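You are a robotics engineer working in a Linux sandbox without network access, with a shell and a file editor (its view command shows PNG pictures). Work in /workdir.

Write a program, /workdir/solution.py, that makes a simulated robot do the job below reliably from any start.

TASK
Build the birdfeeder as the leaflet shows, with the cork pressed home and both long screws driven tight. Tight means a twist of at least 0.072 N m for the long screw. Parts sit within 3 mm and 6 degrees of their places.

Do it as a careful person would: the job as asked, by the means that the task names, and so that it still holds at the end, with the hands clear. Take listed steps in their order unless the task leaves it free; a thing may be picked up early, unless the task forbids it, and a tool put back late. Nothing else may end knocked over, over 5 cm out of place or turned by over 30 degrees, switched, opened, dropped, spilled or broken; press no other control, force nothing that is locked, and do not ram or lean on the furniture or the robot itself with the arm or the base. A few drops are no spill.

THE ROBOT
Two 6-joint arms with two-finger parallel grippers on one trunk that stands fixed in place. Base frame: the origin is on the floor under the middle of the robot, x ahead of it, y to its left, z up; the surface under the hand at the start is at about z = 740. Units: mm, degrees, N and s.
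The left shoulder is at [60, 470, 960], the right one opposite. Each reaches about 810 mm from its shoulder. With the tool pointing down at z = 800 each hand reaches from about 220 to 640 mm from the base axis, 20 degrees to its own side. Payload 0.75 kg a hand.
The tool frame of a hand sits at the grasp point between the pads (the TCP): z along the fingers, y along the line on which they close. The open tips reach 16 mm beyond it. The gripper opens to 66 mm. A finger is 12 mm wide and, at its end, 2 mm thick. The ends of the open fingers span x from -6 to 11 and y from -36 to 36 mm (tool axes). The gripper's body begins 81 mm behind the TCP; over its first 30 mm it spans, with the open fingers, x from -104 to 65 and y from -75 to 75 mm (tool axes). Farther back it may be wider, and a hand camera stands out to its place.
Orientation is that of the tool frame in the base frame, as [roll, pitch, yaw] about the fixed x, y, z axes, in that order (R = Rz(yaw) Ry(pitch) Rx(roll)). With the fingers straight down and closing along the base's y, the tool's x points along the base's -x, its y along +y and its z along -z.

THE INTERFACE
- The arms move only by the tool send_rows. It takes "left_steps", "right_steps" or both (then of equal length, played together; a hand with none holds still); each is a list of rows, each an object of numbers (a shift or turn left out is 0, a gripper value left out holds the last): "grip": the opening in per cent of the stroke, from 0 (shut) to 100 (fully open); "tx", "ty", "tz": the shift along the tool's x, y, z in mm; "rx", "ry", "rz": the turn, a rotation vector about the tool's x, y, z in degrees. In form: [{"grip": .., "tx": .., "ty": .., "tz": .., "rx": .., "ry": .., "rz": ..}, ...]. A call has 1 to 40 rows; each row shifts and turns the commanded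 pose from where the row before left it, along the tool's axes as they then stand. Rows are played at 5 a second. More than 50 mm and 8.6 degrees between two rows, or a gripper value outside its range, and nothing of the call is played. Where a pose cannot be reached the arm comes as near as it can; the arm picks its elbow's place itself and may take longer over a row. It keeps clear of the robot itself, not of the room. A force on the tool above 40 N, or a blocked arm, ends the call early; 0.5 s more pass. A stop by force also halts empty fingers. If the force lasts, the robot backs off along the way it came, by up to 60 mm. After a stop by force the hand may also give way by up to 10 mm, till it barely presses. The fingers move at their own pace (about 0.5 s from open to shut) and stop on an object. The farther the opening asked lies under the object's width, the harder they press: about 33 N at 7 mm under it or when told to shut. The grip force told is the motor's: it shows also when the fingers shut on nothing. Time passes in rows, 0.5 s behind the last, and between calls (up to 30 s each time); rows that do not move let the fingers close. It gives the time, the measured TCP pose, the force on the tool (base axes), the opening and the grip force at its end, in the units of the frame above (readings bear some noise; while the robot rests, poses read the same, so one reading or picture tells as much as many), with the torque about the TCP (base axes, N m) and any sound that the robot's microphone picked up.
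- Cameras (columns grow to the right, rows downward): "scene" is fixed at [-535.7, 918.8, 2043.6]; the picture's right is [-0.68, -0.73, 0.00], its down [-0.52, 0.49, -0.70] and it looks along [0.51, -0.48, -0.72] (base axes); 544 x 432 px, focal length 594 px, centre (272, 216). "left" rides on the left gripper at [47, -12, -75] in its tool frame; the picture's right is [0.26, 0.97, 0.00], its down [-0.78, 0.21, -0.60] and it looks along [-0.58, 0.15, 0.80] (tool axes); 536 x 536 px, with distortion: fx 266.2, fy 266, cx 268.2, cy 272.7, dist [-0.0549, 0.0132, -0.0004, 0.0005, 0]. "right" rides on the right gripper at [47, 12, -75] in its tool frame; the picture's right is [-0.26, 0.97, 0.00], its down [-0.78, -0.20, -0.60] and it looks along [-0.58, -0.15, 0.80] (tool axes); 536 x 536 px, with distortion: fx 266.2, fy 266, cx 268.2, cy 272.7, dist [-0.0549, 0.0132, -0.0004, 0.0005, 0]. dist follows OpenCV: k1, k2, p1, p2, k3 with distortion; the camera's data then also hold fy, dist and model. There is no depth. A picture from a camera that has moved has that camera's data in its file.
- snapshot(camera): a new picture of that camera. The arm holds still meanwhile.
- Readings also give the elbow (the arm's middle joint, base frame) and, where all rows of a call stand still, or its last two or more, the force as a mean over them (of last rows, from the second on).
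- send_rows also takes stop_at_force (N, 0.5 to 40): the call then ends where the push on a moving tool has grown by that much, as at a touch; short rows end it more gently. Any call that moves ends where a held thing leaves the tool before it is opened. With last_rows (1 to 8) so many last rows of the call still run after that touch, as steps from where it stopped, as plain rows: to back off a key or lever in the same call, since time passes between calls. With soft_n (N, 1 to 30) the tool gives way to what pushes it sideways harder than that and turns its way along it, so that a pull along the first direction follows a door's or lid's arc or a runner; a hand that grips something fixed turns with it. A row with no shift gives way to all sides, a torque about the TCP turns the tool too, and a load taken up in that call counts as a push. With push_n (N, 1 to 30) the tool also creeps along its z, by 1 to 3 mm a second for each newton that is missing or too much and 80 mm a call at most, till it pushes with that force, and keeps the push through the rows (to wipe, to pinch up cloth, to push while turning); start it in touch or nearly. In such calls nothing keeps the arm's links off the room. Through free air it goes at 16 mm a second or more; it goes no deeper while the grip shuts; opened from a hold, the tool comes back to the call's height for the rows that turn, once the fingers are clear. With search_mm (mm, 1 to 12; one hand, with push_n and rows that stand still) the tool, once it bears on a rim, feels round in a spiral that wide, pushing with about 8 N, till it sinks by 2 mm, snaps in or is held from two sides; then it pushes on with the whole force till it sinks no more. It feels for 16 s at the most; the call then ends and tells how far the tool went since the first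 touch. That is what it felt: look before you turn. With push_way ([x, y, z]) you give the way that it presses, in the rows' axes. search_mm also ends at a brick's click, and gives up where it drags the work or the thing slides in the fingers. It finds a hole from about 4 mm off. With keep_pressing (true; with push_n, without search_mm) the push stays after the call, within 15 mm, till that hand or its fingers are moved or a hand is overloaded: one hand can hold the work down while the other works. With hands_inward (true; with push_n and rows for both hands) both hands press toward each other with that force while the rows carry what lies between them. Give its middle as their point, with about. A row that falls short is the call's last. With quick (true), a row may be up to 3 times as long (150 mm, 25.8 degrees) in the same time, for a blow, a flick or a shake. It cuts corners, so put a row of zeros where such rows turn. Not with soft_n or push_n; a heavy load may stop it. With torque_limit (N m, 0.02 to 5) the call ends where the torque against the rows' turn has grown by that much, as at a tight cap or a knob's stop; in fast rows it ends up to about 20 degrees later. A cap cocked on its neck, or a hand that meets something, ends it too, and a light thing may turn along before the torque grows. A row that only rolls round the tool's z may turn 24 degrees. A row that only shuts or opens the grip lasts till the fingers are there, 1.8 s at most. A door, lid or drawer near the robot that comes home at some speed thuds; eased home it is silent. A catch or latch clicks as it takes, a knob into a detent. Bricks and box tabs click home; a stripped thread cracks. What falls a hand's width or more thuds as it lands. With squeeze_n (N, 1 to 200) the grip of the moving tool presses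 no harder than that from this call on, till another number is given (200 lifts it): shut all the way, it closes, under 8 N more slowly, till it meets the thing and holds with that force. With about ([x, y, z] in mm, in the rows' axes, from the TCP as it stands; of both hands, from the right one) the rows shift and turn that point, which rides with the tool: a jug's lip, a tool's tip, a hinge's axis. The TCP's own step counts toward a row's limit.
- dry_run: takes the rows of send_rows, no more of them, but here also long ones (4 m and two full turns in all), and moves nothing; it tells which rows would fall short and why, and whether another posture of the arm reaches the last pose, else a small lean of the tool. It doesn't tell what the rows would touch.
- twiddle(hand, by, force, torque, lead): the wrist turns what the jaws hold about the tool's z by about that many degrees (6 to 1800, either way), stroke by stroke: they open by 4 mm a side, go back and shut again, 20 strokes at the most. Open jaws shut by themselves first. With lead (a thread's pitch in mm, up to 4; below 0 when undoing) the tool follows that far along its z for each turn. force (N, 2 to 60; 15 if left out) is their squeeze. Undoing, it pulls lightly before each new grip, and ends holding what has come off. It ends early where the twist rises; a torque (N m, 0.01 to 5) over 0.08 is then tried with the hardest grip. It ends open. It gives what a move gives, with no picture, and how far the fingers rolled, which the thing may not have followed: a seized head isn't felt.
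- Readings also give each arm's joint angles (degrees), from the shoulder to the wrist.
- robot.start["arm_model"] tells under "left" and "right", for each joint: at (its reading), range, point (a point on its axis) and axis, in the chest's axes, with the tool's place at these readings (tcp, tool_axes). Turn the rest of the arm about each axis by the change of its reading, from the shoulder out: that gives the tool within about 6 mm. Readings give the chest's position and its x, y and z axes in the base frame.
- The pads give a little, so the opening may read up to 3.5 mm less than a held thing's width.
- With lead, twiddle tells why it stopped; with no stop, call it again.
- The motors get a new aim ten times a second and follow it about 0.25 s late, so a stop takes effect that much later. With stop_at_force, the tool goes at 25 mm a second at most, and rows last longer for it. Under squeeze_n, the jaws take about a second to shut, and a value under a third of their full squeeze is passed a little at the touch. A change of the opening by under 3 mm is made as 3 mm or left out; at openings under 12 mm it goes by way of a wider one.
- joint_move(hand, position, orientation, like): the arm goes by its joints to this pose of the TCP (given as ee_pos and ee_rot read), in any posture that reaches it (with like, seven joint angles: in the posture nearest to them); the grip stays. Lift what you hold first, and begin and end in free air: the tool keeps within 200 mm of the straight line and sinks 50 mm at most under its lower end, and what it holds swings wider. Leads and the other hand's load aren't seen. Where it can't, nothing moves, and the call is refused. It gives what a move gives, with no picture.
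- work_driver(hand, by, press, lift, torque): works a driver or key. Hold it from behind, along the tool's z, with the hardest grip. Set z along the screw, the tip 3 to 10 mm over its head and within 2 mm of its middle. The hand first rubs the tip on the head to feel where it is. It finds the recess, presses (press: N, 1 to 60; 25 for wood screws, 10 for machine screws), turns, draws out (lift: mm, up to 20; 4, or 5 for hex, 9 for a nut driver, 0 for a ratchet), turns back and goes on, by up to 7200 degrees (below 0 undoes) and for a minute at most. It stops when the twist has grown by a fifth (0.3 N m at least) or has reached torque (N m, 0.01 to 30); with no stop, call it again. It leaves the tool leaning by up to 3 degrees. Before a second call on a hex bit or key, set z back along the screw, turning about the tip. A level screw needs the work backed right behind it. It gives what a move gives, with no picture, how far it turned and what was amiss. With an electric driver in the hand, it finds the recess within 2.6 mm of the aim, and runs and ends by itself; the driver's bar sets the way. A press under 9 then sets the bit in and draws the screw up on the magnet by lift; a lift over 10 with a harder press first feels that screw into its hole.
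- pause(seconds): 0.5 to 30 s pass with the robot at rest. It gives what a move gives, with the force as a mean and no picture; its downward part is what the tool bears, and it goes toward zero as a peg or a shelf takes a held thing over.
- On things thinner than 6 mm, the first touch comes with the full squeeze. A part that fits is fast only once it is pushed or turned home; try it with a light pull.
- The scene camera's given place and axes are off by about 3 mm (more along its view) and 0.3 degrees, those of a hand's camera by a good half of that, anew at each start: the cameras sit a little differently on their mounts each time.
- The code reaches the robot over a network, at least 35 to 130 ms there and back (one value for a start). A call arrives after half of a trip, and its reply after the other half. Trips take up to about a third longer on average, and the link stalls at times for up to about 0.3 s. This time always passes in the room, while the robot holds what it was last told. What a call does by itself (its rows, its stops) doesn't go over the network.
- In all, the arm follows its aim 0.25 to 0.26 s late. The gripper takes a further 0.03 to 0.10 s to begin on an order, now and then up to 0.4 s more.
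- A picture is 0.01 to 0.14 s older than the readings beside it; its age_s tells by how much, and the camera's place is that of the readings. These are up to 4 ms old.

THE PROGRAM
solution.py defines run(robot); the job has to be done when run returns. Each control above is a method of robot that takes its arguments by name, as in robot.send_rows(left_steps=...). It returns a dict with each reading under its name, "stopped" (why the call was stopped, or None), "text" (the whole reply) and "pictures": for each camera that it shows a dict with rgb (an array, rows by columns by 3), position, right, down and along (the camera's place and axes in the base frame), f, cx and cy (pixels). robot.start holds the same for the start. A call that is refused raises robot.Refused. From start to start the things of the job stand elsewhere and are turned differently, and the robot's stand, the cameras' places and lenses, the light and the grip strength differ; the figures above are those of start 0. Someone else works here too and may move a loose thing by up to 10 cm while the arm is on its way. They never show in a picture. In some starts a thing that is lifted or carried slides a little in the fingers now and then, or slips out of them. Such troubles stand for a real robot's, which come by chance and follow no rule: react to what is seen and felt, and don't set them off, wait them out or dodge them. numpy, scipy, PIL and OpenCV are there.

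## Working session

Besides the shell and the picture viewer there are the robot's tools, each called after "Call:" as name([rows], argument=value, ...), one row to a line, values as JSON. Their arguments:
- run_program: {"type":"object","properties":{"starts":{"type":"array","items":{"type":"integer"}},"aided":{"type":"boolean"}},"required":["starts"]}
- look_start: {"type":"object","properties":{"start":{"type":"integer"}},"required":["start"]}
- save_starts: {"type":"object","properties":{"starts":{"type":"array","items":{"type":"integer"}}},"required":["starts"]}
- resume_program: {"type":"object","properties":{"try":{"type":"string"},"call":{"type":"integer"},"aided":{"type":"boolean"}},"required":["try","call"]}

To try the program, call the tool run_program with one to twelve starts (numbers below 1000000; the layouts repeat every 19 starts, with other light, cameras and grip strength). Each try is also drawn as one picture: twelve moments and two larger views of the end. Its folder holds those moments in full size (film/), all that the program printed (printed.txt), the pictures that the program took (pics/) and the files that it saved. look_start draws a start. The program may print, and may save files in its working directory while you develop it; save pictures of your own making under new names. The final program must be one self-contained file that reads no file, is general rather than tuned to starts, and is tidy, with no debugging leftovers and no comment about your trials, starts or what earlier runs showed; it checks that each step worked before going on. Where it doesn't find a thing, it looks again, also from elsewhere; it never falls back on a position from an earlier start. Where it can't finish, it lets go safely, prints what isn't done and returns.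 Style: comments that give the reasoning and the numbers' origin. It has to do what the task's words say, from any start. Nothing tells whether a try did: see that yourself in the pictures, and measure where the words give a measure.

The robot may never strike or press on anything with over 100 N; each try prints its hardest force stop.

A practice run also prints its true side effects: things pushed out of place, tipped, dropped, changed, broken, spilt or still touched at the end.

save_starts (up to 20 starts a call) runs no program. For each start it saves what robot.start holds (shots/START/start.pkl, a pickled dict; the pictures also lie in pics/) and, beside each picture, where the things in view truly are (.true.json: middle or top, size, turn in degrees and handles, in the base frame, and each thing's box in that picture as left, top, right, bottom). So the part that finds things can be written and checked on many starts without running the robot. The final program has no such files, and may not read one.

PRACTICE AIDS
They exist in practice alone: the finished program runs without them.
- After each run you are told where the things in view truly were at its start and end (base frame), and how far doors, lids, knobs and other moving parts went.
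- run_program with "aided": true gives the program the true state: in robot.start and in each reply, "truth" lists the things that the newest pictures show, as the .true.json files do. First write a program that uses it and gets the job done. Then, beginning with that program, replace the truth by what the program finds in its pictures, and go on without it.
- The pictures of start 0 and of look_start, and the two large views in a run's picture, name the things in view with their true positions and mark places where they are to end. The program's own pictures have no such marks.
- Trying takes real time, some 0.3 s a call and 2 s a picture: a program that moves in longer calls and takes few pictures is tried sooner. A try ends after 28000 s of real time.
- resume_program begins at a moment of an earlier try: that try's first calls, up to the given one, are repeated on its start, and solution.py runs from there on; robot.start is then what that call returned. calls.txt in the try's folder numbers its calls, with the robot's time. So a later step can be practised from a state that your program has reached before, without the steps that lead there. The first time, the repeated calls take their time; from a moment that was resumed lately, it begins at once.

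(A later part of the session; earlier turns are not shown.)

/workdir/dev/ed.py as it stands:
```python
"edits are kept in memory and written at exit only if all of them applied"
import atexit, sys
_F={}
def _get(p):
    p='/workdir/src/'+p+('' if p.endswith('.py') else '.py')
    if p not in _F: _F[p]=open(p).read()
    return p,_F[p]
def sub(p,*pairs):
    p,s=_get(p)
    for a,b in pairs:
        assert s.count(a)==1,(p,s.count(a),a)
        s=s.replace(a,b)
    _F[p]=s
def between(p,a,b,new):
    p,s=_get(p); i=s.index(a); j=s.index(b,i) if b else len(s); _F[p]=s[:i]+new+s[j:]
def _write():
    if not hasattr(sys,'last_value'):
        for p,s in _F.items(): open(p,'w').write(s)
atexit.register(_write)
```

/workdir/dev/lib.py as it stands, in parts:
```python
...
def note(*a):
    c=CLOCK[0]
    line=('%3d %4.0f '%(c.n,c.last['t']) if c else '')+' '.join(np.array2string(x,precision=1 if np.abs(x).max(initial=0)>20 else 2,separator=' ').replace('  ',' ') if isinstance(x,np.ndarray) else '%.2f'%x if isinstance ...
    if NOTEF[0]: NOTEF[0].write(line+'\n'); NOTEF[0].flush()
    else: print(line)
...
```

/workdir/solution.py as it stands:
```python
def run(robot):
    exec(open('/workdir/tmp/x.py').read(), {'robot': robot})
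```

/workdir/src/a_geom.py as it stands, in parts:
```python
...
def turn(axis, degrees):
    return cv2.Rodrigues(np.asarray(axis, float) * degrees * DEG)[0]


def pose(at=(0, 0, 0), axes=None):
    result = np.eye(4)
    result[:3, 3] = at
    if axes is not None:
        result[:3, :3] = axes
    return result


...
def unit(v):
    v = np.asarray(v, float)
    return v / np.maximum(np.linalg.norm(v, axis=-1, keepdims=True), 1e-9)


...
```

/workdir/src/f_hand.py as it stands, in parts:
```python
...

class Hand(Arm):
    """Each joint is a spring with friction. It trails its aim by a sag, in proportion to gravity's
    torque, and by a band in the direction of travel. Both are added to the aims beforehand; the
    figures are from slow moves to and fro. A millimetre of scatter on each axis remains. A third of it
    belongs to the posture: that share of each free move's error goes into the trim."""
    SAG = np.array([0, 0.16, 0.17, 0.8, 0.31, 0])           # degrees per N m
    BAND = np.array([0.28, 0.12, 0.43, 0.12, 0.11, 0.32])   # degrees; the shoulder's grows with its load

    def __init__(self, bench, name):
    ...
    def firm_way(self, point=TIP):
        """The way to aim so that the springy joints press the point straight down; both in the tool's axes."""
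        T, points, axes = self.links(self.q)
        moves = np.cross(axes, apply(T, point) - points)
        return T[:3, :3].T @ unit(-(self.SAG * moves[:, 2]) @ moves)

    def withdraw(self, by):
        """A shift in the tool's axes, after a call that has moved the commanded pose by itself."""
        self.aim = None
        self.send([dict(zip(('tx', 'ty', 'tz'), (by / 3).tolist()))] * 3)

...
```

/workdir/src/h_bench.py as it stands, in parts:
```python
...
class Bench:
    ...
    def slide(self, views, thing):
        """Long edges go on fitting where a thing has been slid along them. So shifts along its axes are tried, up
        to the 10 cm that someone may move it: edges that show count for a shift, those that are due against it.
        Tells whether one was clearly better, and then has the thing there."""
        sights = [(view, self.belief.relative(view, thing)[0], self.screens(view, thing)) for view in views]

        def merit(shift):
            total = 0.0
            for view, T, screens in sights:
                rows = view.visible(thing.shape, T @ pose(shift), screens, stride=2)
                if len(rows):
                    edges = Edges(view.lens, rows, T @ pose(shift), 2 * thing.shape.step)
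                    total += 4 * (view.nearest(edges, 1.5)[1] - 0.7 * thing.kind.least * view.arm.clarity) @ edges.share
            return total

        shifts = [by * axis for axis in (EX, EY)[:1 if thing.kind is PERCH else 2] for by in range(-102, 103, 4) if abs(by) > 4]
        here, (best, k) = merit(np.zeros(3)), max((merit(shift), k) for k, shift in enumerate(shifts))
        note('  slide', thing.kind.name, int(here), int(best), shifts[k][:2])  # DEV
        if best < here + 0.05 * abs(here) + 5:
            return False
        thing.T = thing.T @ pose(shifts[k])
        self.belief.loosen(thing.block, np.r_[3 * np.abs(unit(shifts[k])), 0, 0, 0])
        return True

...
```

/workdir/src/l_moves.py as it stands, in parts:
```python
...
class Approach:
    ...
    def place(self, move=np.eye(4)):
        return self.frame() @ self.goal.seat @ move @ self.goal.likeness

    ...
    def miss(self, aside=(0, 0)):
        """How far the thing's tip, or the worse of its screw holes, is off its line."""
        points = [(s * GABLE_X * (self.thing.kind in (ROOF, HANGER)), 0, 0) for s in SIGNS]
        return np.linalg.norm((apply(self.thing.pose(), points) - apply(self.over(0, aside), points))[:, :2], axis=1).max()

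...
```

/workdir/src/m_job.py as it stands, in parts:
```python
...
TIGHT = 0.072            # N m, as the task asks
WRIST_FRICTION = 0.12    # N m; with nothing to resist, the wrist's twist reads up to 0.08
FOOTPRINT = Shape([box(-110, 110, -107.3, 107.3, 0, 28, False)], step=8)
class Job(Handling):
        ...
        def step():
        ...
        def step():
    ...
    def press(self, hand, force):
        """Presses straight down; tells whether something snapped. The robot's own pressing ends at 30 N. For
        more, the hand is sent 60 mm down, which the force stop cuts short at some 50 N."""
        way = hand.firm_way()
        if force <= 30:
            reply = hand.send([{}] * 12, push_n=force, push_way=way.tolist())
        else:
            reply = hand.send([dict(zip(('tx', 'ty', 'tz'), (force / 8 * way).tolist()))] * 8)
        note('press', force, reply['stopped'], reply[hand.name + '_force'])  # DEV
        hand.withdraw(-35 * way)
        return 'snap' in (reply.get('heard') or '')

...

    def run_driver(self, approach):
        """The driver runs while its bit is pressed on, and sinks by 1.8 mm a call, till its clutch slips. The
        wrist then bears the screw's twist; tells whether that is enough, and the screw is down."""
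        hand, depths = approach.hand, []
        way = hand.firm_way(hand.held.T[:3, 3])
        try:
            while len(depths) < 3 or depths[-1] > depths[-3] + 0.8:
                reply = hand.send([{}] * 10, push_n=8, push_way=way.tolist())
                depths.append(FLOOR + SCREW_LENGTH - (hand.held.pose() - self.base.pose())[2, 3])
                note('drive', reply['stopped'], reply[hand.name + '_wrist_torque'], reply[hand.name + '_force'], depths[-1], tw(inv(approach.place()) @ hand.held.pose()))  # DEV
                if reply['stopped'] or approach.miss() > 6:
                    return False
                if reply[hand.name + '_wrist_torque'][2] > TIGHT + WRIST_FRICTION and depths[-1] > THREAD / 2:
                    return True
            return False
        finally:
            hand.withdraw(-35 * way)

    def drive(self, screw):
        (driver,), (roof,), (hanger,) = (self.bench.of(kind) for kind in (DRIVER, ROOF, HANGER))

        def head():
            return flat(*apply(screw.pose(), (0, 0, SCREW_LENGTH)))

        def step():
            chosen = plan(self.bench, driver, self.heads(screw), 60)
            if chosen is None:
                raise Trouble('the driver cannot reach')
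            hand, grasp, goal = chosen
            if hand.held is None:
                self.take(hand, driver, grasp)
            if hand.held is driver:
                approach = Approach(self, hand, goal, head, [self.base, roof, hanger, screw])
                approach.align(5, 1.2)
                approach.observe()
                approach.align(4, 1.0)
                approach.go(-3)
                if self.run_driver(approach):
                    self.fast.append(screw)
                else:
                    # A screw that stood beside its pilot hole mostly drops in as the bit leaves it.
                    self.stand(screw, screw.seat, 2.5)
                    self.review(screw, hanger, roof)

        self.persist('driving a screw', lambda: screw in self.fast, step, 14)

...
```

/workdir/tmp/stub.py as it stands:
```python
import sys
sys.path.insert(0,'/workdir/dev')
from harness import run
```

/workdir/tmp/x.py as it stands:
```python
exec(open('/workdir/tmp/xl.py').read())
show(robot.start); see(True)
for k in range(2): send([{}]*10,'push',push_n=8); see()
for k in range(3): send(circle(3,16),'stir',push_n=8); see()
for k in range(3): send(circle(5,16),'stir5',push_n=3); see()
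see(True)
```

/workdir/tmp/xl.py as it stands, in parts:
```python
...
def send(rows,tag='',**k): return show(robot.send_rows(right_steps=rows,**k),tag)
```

```bash
cd /workdir && cat > tmp/e.py <<'E'
exec(open('dev/ed.py').read())
between('m_job',"    def run_driver(","    def drive(",'''    def run_driver(self, approach, screw):
        """The driver runs while its bit is pressed on, and sinks by 1.8 mm a call, till its clutch slips. The
        wrist then bears the screw's twist; tells whether that is enough, and the screw is down. A screw that
        leans, or stands beside its pilot hole, only spins: its head is then led round the hole's axis."""
        hand, depths, stirs = approach.hand, [-math.inf], 0
        way = hand.firm_way(hand.held.T[:3, 3])
        try:
            while stirs < 4:
                path = np.zeros((11, 3))
                if len(depths) > 1 and depths[-1] < depths[-2] + 0.7:
                    centre = np.clip((self.base.pose() @ screw.seat - hand.held.pose())[:3, 3], -3, 3) * (1, 1, 0) * (stirs == 0)
                    path = [np.zeros(3), centre] + [centre + turn(EZ, 25 * k) @ EX * 2.8 for k in range(15)] + [centre] * 2
                    stirs += 1
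                reply = hand.send(shifts(np.diff(path, axis=0) @ hand.pose()[:3, :3]), push_n=8, push_way=way.tolist())
                depths.append(FLOOR + SCREW_LENGTH - (hand.held.pose() - self.base.pose())[2, 3])
                note('drive', stirs, reply['stopped'], reply[hand.name + '_wrist_torque'], reply[hand.name + '_force'], depths[-1], tw(inv(approach.place()) @ hand.held.pose()))  # DEV
                if reply['stopped'] or approach.miss() > 8:
                    return False
                if reply[hand.name + '_wrist_torque'][2] > TIGHT + WRIST_FRICTION and depths[-1] > THREAD / 2:
                    return True
            return False
        finally:
            hand.withdraw(-35 * way)

''')
sub('m_job',("self.run_driver(approach):","self.run_driver(approach, screw):"),
("                    # A screw that stood beside its pilot hole mostly drops in as the bit leaves it.\n",""),
("hand.send([dict(zip(('tx', 'ty', 'tz'), (force / 8 * way).tolist()))] * 8)","hand.send(shifts([force / 8 * way] * 8))"),
("screw in self.fast, step, 14)","screw in self.fast, step, 10)"))
sub('f_hand',("self.send([dict(zip(('tx', 'ty', 'tz'), (by / 3).tolist()))] * 3)","self.send(shifts([by / 3] * 3))"),
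("class Hand(Arm):",'''def shifts(steps):
    """Rows that shift the tool along its own axes."""
    return [dict(zip(('tx', 'ty', 'tz'), step.tolist())) for step in steps]


class Hand(Arm):'''))
sub('h_bench',("        shifts = [by * axis","        slides = [by * axis"),("enumerate(shifts))","enumerate(slides))"),("shifts[k][:2])","slides[k][:2])"),("pose(shifts[k])","pose(slides[k])"),("unit(shifts[k])","unit(slides[k])"))
E
python tmp/e.py; grep -n "shifts" src/*.py | cut -c1-140; cp tmp/stub.py solution.py; for r in 030_start83 030_start84; do grep -n "===== driv\| drive " runs/$r/notes.txt | cut -c1-170; done
```

```text
src/f_hand.py:25:def shifts(steps):
src/f_hand.py:60:        """The covariance of the held thing's pose, if it shifts and turns between the pads by these deviations."""
src/f_hand.py:163:        self.send(shifts([by / 3] * 3))
src/h_bench.py:118:        """Long edges go on fitting where a thing has been slid along them. So shifts along its axes are tried, up
src/m_job.py:270:            reply = hand.send(shifts([force / 8 * way] * 8))
src/m_job.py:340:                reply = hand.send(shifts(np.diff(path, axis=0) @ hand.pose()[:3, :3]), push_n=8, push_way=way.tolist())
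550:507 1198 ===== driving a screw
575:526 1247 drive None [-0.07, 0.19, 0.11] [5.5, 4.8, 11.5] 2.32 [ 0.57 -1.5 -1.3 -1.22 -0.97 -0.02]
576:527 1250 drive None [-0.07, 0.22, 0.12] [2.9, 0.3, 11.9] 2.63 [-0.16 -0.67 -1.6 -1.32 -1.07 -0.02]
577:528 1252 drive None [-0.05, 0.19, 0.13] [1.3, 0.6, 13.8] 2.65 [-0.14 -0.99 -1.62 -1.63 -1.26 -0.02]
583:530 1253 ===== driving a screw
601:540 1269 drive None [-0.12, 0.11, 0.01] [4.8, 3.5, 10.3] 2.12 [ 1.21 -1.54 -1.25 -1.31 -1.05 -0.03]
602:541 1272 drive None [-0.14, 0.11, 0.03] [4.1, 3.6, 12.1] 2.54 [ 0.67 -1.49 -1.67 -1.51 -1.14 -0.04]
603:542 1274 drive None [-0.12, 0.11, 0.01] [4.1, 3.5, 10.7] 2.54 [ 0.44 -1.07 -1.67 -1.62 -1.24 -0.04]
609:544 1276 ===== driving a screw
626:553 1290 drive None [-0.15, 0.11, 0.01] [5.1, 4.0, 10.2] 2.57 [ 0.31 -2.19 -1.95 -1.43 -0.96 -0.01]
627:554 1292 drive None [-0.12, 0.14, -0.01] [4.4, 4.7, 9.8] 2.48 [ 0.24 -2.04 -1.86 -1.63 -1.15 -0.01]
628:555 1295 drive None [-0.11, 0.12, 0.05] [3.4, 2.3, 13.8] 2.49 [-0.09 -1.62 -1.86 -1.74 -1.25 -0.01]
634:557 1296 ===== driving a screw
652:567 1312 drive None [-0.16, 0.12, -0.02] [6.6, 4.9, 9.8] 2.63 [ 0.61 -0.36 -2.05 -1.16 -0.95 -0.08]
653:568 1314 drive None [-0.16, 0.11, -0.05] [2.5, 2.8, 10.1] 2.64 [ 0.38 -0.14 -2.05 -1.26 -1.05 -0.08]
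654:569 1317 drive None [-0.12, 0.17, 0.02] [4.2, 3.2, 10.7] 2.74 [ 0.15 0.08 -2.16 -1.37 -1.15 -0.08]
660:571 1318 ===== driving a screw
677:580 1332 drive None [-0.09, 0.18, 0.1] [6.4, 4.8, 8.6] 5.65 [ 0.51 -2.12 -3.1 -1.16 -0.78 0.05]
678:581 1335 drive None [0.07, 0.04, 0.03] [6.6, 6.1, 8.9] 7.58 [ 0.39 -1.93 -5.03 -1.57 -1.06 0.05]
679:582 1338 drive None [0.16, -0.13, 0.17] [8.5, 5.7, 9.7] 9.39 [ 0.43 -1.79 -6.84 -1.78 -1.26 0.04]
681:583 1340 drive None [0.08, -0.29, 0.41] [3.5, 2.1, 7.8] 9.83 [ 0.39 -1.32 -7.28 -2.17 -1.09 1.02]
682:584 1342 ===== driving a screw
701:595 1363 drive None [-0.37, 0.11, -0.03] [7.4, 9.3, 11.0] 4.97 [ 0.33 -0.56 -3.1 -0.76 -0.95 -0.01]
702:596 1366 drive None [-0.26, 0.08, -0.01] [7.0, 10.7, 11.1] 6.67 [ 0.8 -0.58 -4.8 -0.76 -1.16 -0.02]
703:597 1368 drive None [-0.02, 0.06, 0.06] [7.2, 9.7, 9.7] 8.10 [ 0.52 -0.85 -6.23 -0.97 -1.45 -0.13]
705:598 1371 drive None [-0.19, -0.06, 0.4] [6.8, 9.8, 11.7] 9.44 [ 0.67 0.54 -7.57 -1.36 -1.38 1.06]
550:517 1238 ===== driving a screw
578:538 1294 drive None [-0.06, -0.02, -0.03] [5.5, 4.5, 9.2] 2.70 [ 1.26 -2.05 -2.19 -1.26 -1.18 0.1 ]
579:539 1297 drive None [-0.1, 0.02, -0.03] [4.7, 3.4, 8.4] 2.78 [ 0.7 -1.71 -2.27 -1.46 -1.26 0.12]
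580:540 1300 drive None [-0.12, 0.02, -0.03] [3.4, 3.7, 11.0] 2.78 [ 0.26 -1.57 -2.27 -1.57 -1.35 0.14]
586:542 1301 ===== driving a screw
605:553 1319 drive None [-0.11, -0.02, -0.06] [3.9, 5.3, 10.7] 2.57 [ 1.77 -1.78 -0.23 -1.38 -1.21 -0.14]
606:554 1322 drive None [-0.01, -0.15, -0.06] [2.4, 3.7, 6.3] 2.77 [ 1.13 -1.15 -0.42 -1.49 -1.3 -0.12]
607:555 1324 drive None [-0.12, 0.01, -0.03] [3.8, 5.0, 11.7] 2.87 [ 0.69 -1.02 -0.52 -1.59 -1.4 -0.11]
613:557 1326 ===== driving a screw
632:568 1344 drive None [0.13, -0.21, -0.06] [5.2, 5.6, 8.5] 4.35 [ 1.87 -2.36 -2.01 -1.47 -1.21 0.16]
633:569 1347 drive None [0.09, -0.23, -0.06] [5.3, 5.1, 9.1] 6.64 [ 1.76 -1.9 -4.3 -1.79 -1.49 0.22]
634:570 1349 drive None [0.17, -0.27, -0.08] [5.9, 5.1, 9.5] 8.46 [ 2.05 -1.99 -6.12 -1.79 -1.59 0.25]
635:571 1352 drive None [-0.28, -0.35, 0.51] [5.7, 5.3, 10.2] 9.93 [ 1.65 0.55 -7.59 -1.92 -1.6  1.38]
637:572 1353 ===== driving a screw
657:584 1377 drive None [-0.09, 0.08, -0.02] [7.4, 9.0, 8.8] 6.24 [ 0.99 -0.19 -3.52 -1.05 -0.62 0.11]
658:585 1379 drive None [0.02, 0.04, -0.08] [6.5, 8.7, 8.7] 7.83 [ 0.9 -0.11 -5.11 -1.25 -0.71 0.15]
659:586 1382 drive None [0.08, -0.06, -0.09] [7.3, 7.7, 7.3] 9.12 [ 1.04 0.15 -6.4 -1.46 -0.79 0.09]
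661:587 1384 drive None [-0.17, -0.12, 0.3] [5.3, 7.9, 10.2] 10.96 [ 1.38 0.13 -8.24 -1.88 -0.7  1.44]
```

```bash
cd /workdir && echo '{"troubles":6,"resume":["030_start83/ck507.pk","030_start84/ck517.pk"]}' > tmp/cfg.json
```

```text
(no output)
```

Call:
resume_program(try="030_start83", call=507, aided=true)

```text
start 83: the program ran to its end; ended at 1357 s after 61 calls; force stops 0; side effects: none; picture: runs/039_start83/film.png
truly, at the start (base frame, mm): feeder base middle [487.0, 21.0, 754.0], turned -146.0 degrees; seed wedge middle [263.0, 14.0, 756.0], turned -86.0 degrees; feeder gable middle [554.0, 413.0, 790.0], turned -104.0 degrees; clear pane middle [460.0, 265.0, 782.0], turned -90.0 degrees; feeder perch middle [258.0, 306.0, 746.0], turned -93.0 degrees; feeder gable middle [449.0, 487.0, 790.0], turned -106.0 degrees; clear pane middle [520.0, 265.0, 782.0], turned -90.0 degrees; feeder perch middle [414.0, 294.0, 746.0], turned -87.0 degrees; green feeder roof middle [340.0, -299.0, 761.0], turned -89.0 degrees; feeder hanger middle [463.0, -308.0, 771.0], turned -93.0 degrees; filler cork middle [631.0, -182.0, 752.0], turned -16.0 degrees; long screw middle [530.0, -160.0, 812.0], turned -90.0 degrees; long screw middle [530.0, -210.0, 812.0], turned -90.0 degrees; electric cross screwdriver middle [529.0, -332.0, 899.0], turned -90.0 degrees; cross screwdriver middle [530.0, -416.0, 841.0], turned -90.0 degrees
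truly, at the end (base frame, mm): feeder base middle [336.0, -161.0, 754.0], turned -92.0 degrees; seed wedge middle [336.0, -160.0, 772.0], turned -93.0 degrees; feeder gable middle [339.0, -85.0, 806.0], turned -92.0 degrees; feeder perch middle [242.0, -156.0, 756.0], turned -92.0 degrees; feeder gable middle [333.0, -235.0, 806.0], turned 88.0 degrees; clear pane middle [300.0, -159.0, 812.0], turned -92.0 degrees; feeder perch middle [430.0, -163.0, 756.0], turned 88.0 degrees; green feeder roof middle [336.0, -160.0, 853.0], turned -92.0 degrees; feeder hanger middle [337.0, -160.0, 905.0], turned -93.0 degrees; filler cork middle [336.0, -160.0, 874.0], turned 12.0 degrees; long screw middle [339.0, -86.0, 815.0], turned -133.0 degrees; long screw middle [333.0, -236.0, 815.0], turned 161.0 degrees; electric cross screwdriver middle [527.0, -334.0, 899.0], turned -91.0 degrees; cross screwdriver middle [530.0, -416.0, 841.0], turned -90.0 degrees; electric cross screwdriver shaft middle [530.0, -333.0, 795.0], turned to -4699.6 degrees (shut 0.0, open 360.0)
truly, parts that move: electric cross screwdriver shaft turns from 0 (shut) to 360 (open) degrees: 0 at the start, -4699.6 to 0 on the way, -4699.6 at the end; way bar (green end pushed in: it drives in; red: o slides from -5 (shut) to 5 (open) mm: 5 at the start, 5 to 5 on the way, 5 at the end
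resumed 030_start83/ck507.pk
The birdfeeder is built.
calls 568 sim 1357 real 159 cpu 8 MB 121
```

Call:
resume_program(try="030_start84", call=517, aided=true)

```text
start 84: the program ran to its end; ended at 1390 s after 64 calls; force stops 0; side effects: none; picture: runs/040_start84/film.png
truly, at the start (base frame, mm): feeder base middle [548.0, 91.0, 754.0], turned -87.0 degrees; seed wedge middle [275.0, 27.0, 756.0], turned -173.0 degrees; feeder gable middle [616.0, 467.0, 790.0], turned -72.0 degrees; clear pane middle [460.0, 315.0, 782.0], turned -90.0 degrees; feeder perch middle [271.0, 221.0, 746.0], turned -68.0 degrees; feeder gable middle [387.0, 509.0, 790.0], turned -127.0 degrees; clear pane middle [520.0, 315.0, 782.0], turned -90.0 degrees; feeder perch middle [383.0, 309.0, 746.0], turned -100.0 degrees; green feeder roof middle [345.0, -216.0, 761.0], turned -86.0 degrees; feeder hanger middle [528.0, -61.0, 771.0], turned 6.0 degrees; filler cork middle [384.0, -5.0, 752.0], turned -96.0 degrees; long screw middle [530.0, -110.0, 812.0], turned -90.0 degrees; long screw middle [530.0, -160.0, 812.0], turned -90.0 degrees; electric cross screwdriver middle [529.0, -283.0, 899.0], turned -90.0 degrees; cross screwdriver middle [530.0, -366.0, 841.0], turned -90.0 degrees
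truly, at the end (base frame, mm): feeder base middle [346.0, -153.0, 754.0], turned -90.0 degrees; seed wedge middle [346.0, -152.0, 772.0], turned -90.0 degrees; feeder gable middle [346.0, -78.0, 806.0], turned -90.0 degrees; feeder perch middle [441.0, -153.0, 756.0], turned -90.0 degrees; feeder gable middle [346.0, -228.0, 806.0], turned 90.0 degrees; clear pane middle [311.0, -153.0, 812.0], turned -90.0 degrees; feeder perch middle [252.0, -152.0, 756.0], turned -90.0 degrees; green feeder roof middle [347.0, -153.0, 853.0], turned -90.0 degrees; feeder hanger middle [347.0, -153.0, 905.0], turned 90.0 degrees; filler cork middle [347.0, -153.0, 874.0], turned -38.0 degrees; long screw middle [346.0, -228.0, 815.0], turned -139.0 degrees; long screw middle [347.0, -78.0, 815.0], turned -159.0 degrees; cross screwdriver middle [530.0, -366.0, 841.0], turned -90.0 degrees; electric cross screwdriver middle [530.0, -285.0, 899.0], turned -90.0 degrees; way bar (green end pushed in: it drives in; red: o middle [525.0, -284.0, 848.0], slid to 5.0 (shut -5.0, open 5.0); electric cross screwdriver shaft middle [530.0, -283.0, 795.0], turned to -7927.8 degrees (shut 0.0, open 360.0)
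truly, parts that move: way bar (green end pushed in: it drives in; red: o slides from -5 (shut) to 5 (open) mm: 5 at the start, 5 to 5 on the way, 5 at the end; electric cross screwdriver shaft turns from 0 (shut) to 360 (open) degrees: 0 at the start, -7927.8 to 0 on the way, -7927.8 at the end
resumed 030_start84/ck517.pk
The birdfeeder is built.
calls 581 sim 1390 real 181 cpu 7 MB 120
```

```bash
cd /workdir && for r in 039_start83 040_start84; do grep -n "===== driv\| drive \|heard" runs/$r/notes.txt | cut -c1-170; done
```

```text
15:512 1210 ===== driving a screw
40:528 1252 drive 0 None [-0.2, 0.02, 0.11] [6.2, 4.5, 7.6] 5.05 [-1.88 -1.03 -4.58 -1.23 -0.69 -0.09]
41:529 1255 drive 0 None [0.0, -0.09, 0.09] [7.4, 5.7, 9.8] 7.38 [-2.25 -1.33 -6.91 -1.53 -0.88 -0.09]
42:530 1258 drive 0 None [-0.06, -0.35, 0.1] [7.4, 3.2, 8.6] 8.99 [-2.28 -1.19 -8.52 -1.63 -0.98 -0.1 ]
43:531 1260 heard click
44:531 1260 drive 0 None [-0.15, -0.14, 0.36] [6.2, 4.3, 11.4] 9.40 [-1.66 0.31 -8.93 -1.83 -1.  0.7 ]
45:532 1261 ===== driving a screw
62:544 1298 drive 0 None [-0.24, 0.22, -0.01] [5.9, 10.5, 10.0] 4.51 [ 0.1 -0.34 -3.01 -0.09 -1.05 0.19]
63:545 1301 drive 0 None [-0.06, 0.09, 0.02] [6.9, 9.6, 8.8] 6.31 [ 0.28 -0.02 -4.82 -0.1 -1.35 0.17]
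64:546 1303 drive 0 None [-0.02, 0.14, 0.02] [6.0, 8.5, 9.9] 7.94 [ 0.38 -0.4 -6.44 -0.22 -1.74 0.15]
65:547 1306 heard click
66:547 1306 drive 0 None [0.2, -0.26, 0.38] [2.9, 3.5, 6.4] 8.94 [ 0.58 2.1 -7.45 -0.4 -1.96 1.14]
15:521 1248 ===== driving a screw
41:540 1292 drive 0 None [-0.08, 0.05, 0.0] [4.0, 3.0, 9.7] 2.03 [ 0.37 -0.78 -1.92 -1.08 -1.02 0.01]
42:541 1295 drive 0 None [-0.11, 0.0, -0.03] [3.6, 3.0, 8.6] 2.05 [ 0.62 -0.99 -1.93 -1.19 -1.11 -0.08]
43:542 1299 drive 1 None [0.1, -0.05, 0.02] [5.1, 3.9, 9.9] 4.71 [-0.81 0.27 -4.6 -1.39 -1.5  0.08]
44:543 1302 drive 1 None [0.29, -0.4, 0.03] [2.2, 2.8, 5.0] 6.34 [-0.87 0.7 -6.23 -1.5 -1.69 0.01]
45:544 1304 drive 1 None [0.2, -0.24, 0.0] [4.5, 4.5, 7.1] 7.95 [-0.72 0.74 -7.84 -1.71 -1.78 0.04]
46:545 1307 drive 1 None [0.11, -0.32, 0.12] [4.6, 4.0, 8.1] 9.55 [-1.1  1.79 -9.44 -1.7 -1.79 0.26]
47:546 1310 heard click
48:546 1310 drive 1 None [0.19, -0.28, 0.3] [0.2, 1.6, 6.7] 9.72 [-0.29 5.53 -9.61 -1.43 -1.62 1.24]
49:547 1311 ===== driving a screw
68:558 1332 drive 0 None [-0.37, 0.11, -0.08] [7.4, 9.7, 8.5] 4.18 [-0.5 -0.18 -2.23 -0.37 -0.63 0.01]
69:559 1334 drive 0 None [-0.24, 0.13, -0.05] [7.1, 8.2, 8.2] 5.73 [-0.22 -0.19 -3.78 -0.48 -0.92 0.04]
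70:560 1337 drive 0 None [-0.19, 0.03, -0.11] [5.2, 8.0, 9.4] 7.17 [-0.54 0.03 -5.22 -0.7 -1.21 0.07]
71:561 1340 drive 0 None [-0.3, -0.26, 0.39] [5.5, 7.9, 10.0] 8.99 [-0.27 0.24 -7.04 -0.86 -1.4  0.9 ]
72:562 1341 heard click
```

```bash
cd /workdir && cat > tmp/e.py <<'E'
exec(open('dev/ed.py').read())
sub('m_job',('''till its clutch slips. The
        wrist then bears the screw's twist; tells whether that is enough, and the screw is down. A screw that
        leans, or stands beside its pilot hole, only spins: its head is then led round the hole's axis."""
        hand, depths, stirs = approach.hand, [-math.inf], 0
''','''till its clutch slips with
        a click. The wrist then bears the screw's twist; tells whether that is enough, and the screw is down.
        A screw that leans, or stands beside its pilot hole, only spins: its head is then led round the hole's axis."""
        hand, depths, stirs, twisted = approach.hand, [-math.inf], 0, False
'''),("if len(depths) > 1 and depths[-1] < depths[-2] + 0.7:","if len(depths) > 1 and depths[-1] < depths[-2] + 0.7 and not twisted:"),
("""                if reply[hand.name + '_wrist_torque'][2] > TIGHT + WRIST_FRICTION and depths[-1] > THREAD / 2:
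                    return True
""","""                confirmed = twisted or 'click' in (reply.get('heard') or '')
                twisted = reply[hand.name + '_wrist_torque'][2] > TIGHT + WRIST_FRICTION and depths[-1] > THREAD / 2
                if twisted and confirmed:
                    return True
"""),("WRIST_FRICTION = 0.12    # N m; with nothing to resist, the wrist's twist reads up to 0.08","WRIST_FRICTION = 0.13    # N m; the most that the wrist's twist reads with nothing to resist it"))
E
python tmp/e.py; echo '{"troubles":8}' > tmp/cfg.json; cp tmp/stub.py solution.py
```

```text
(no output)
```

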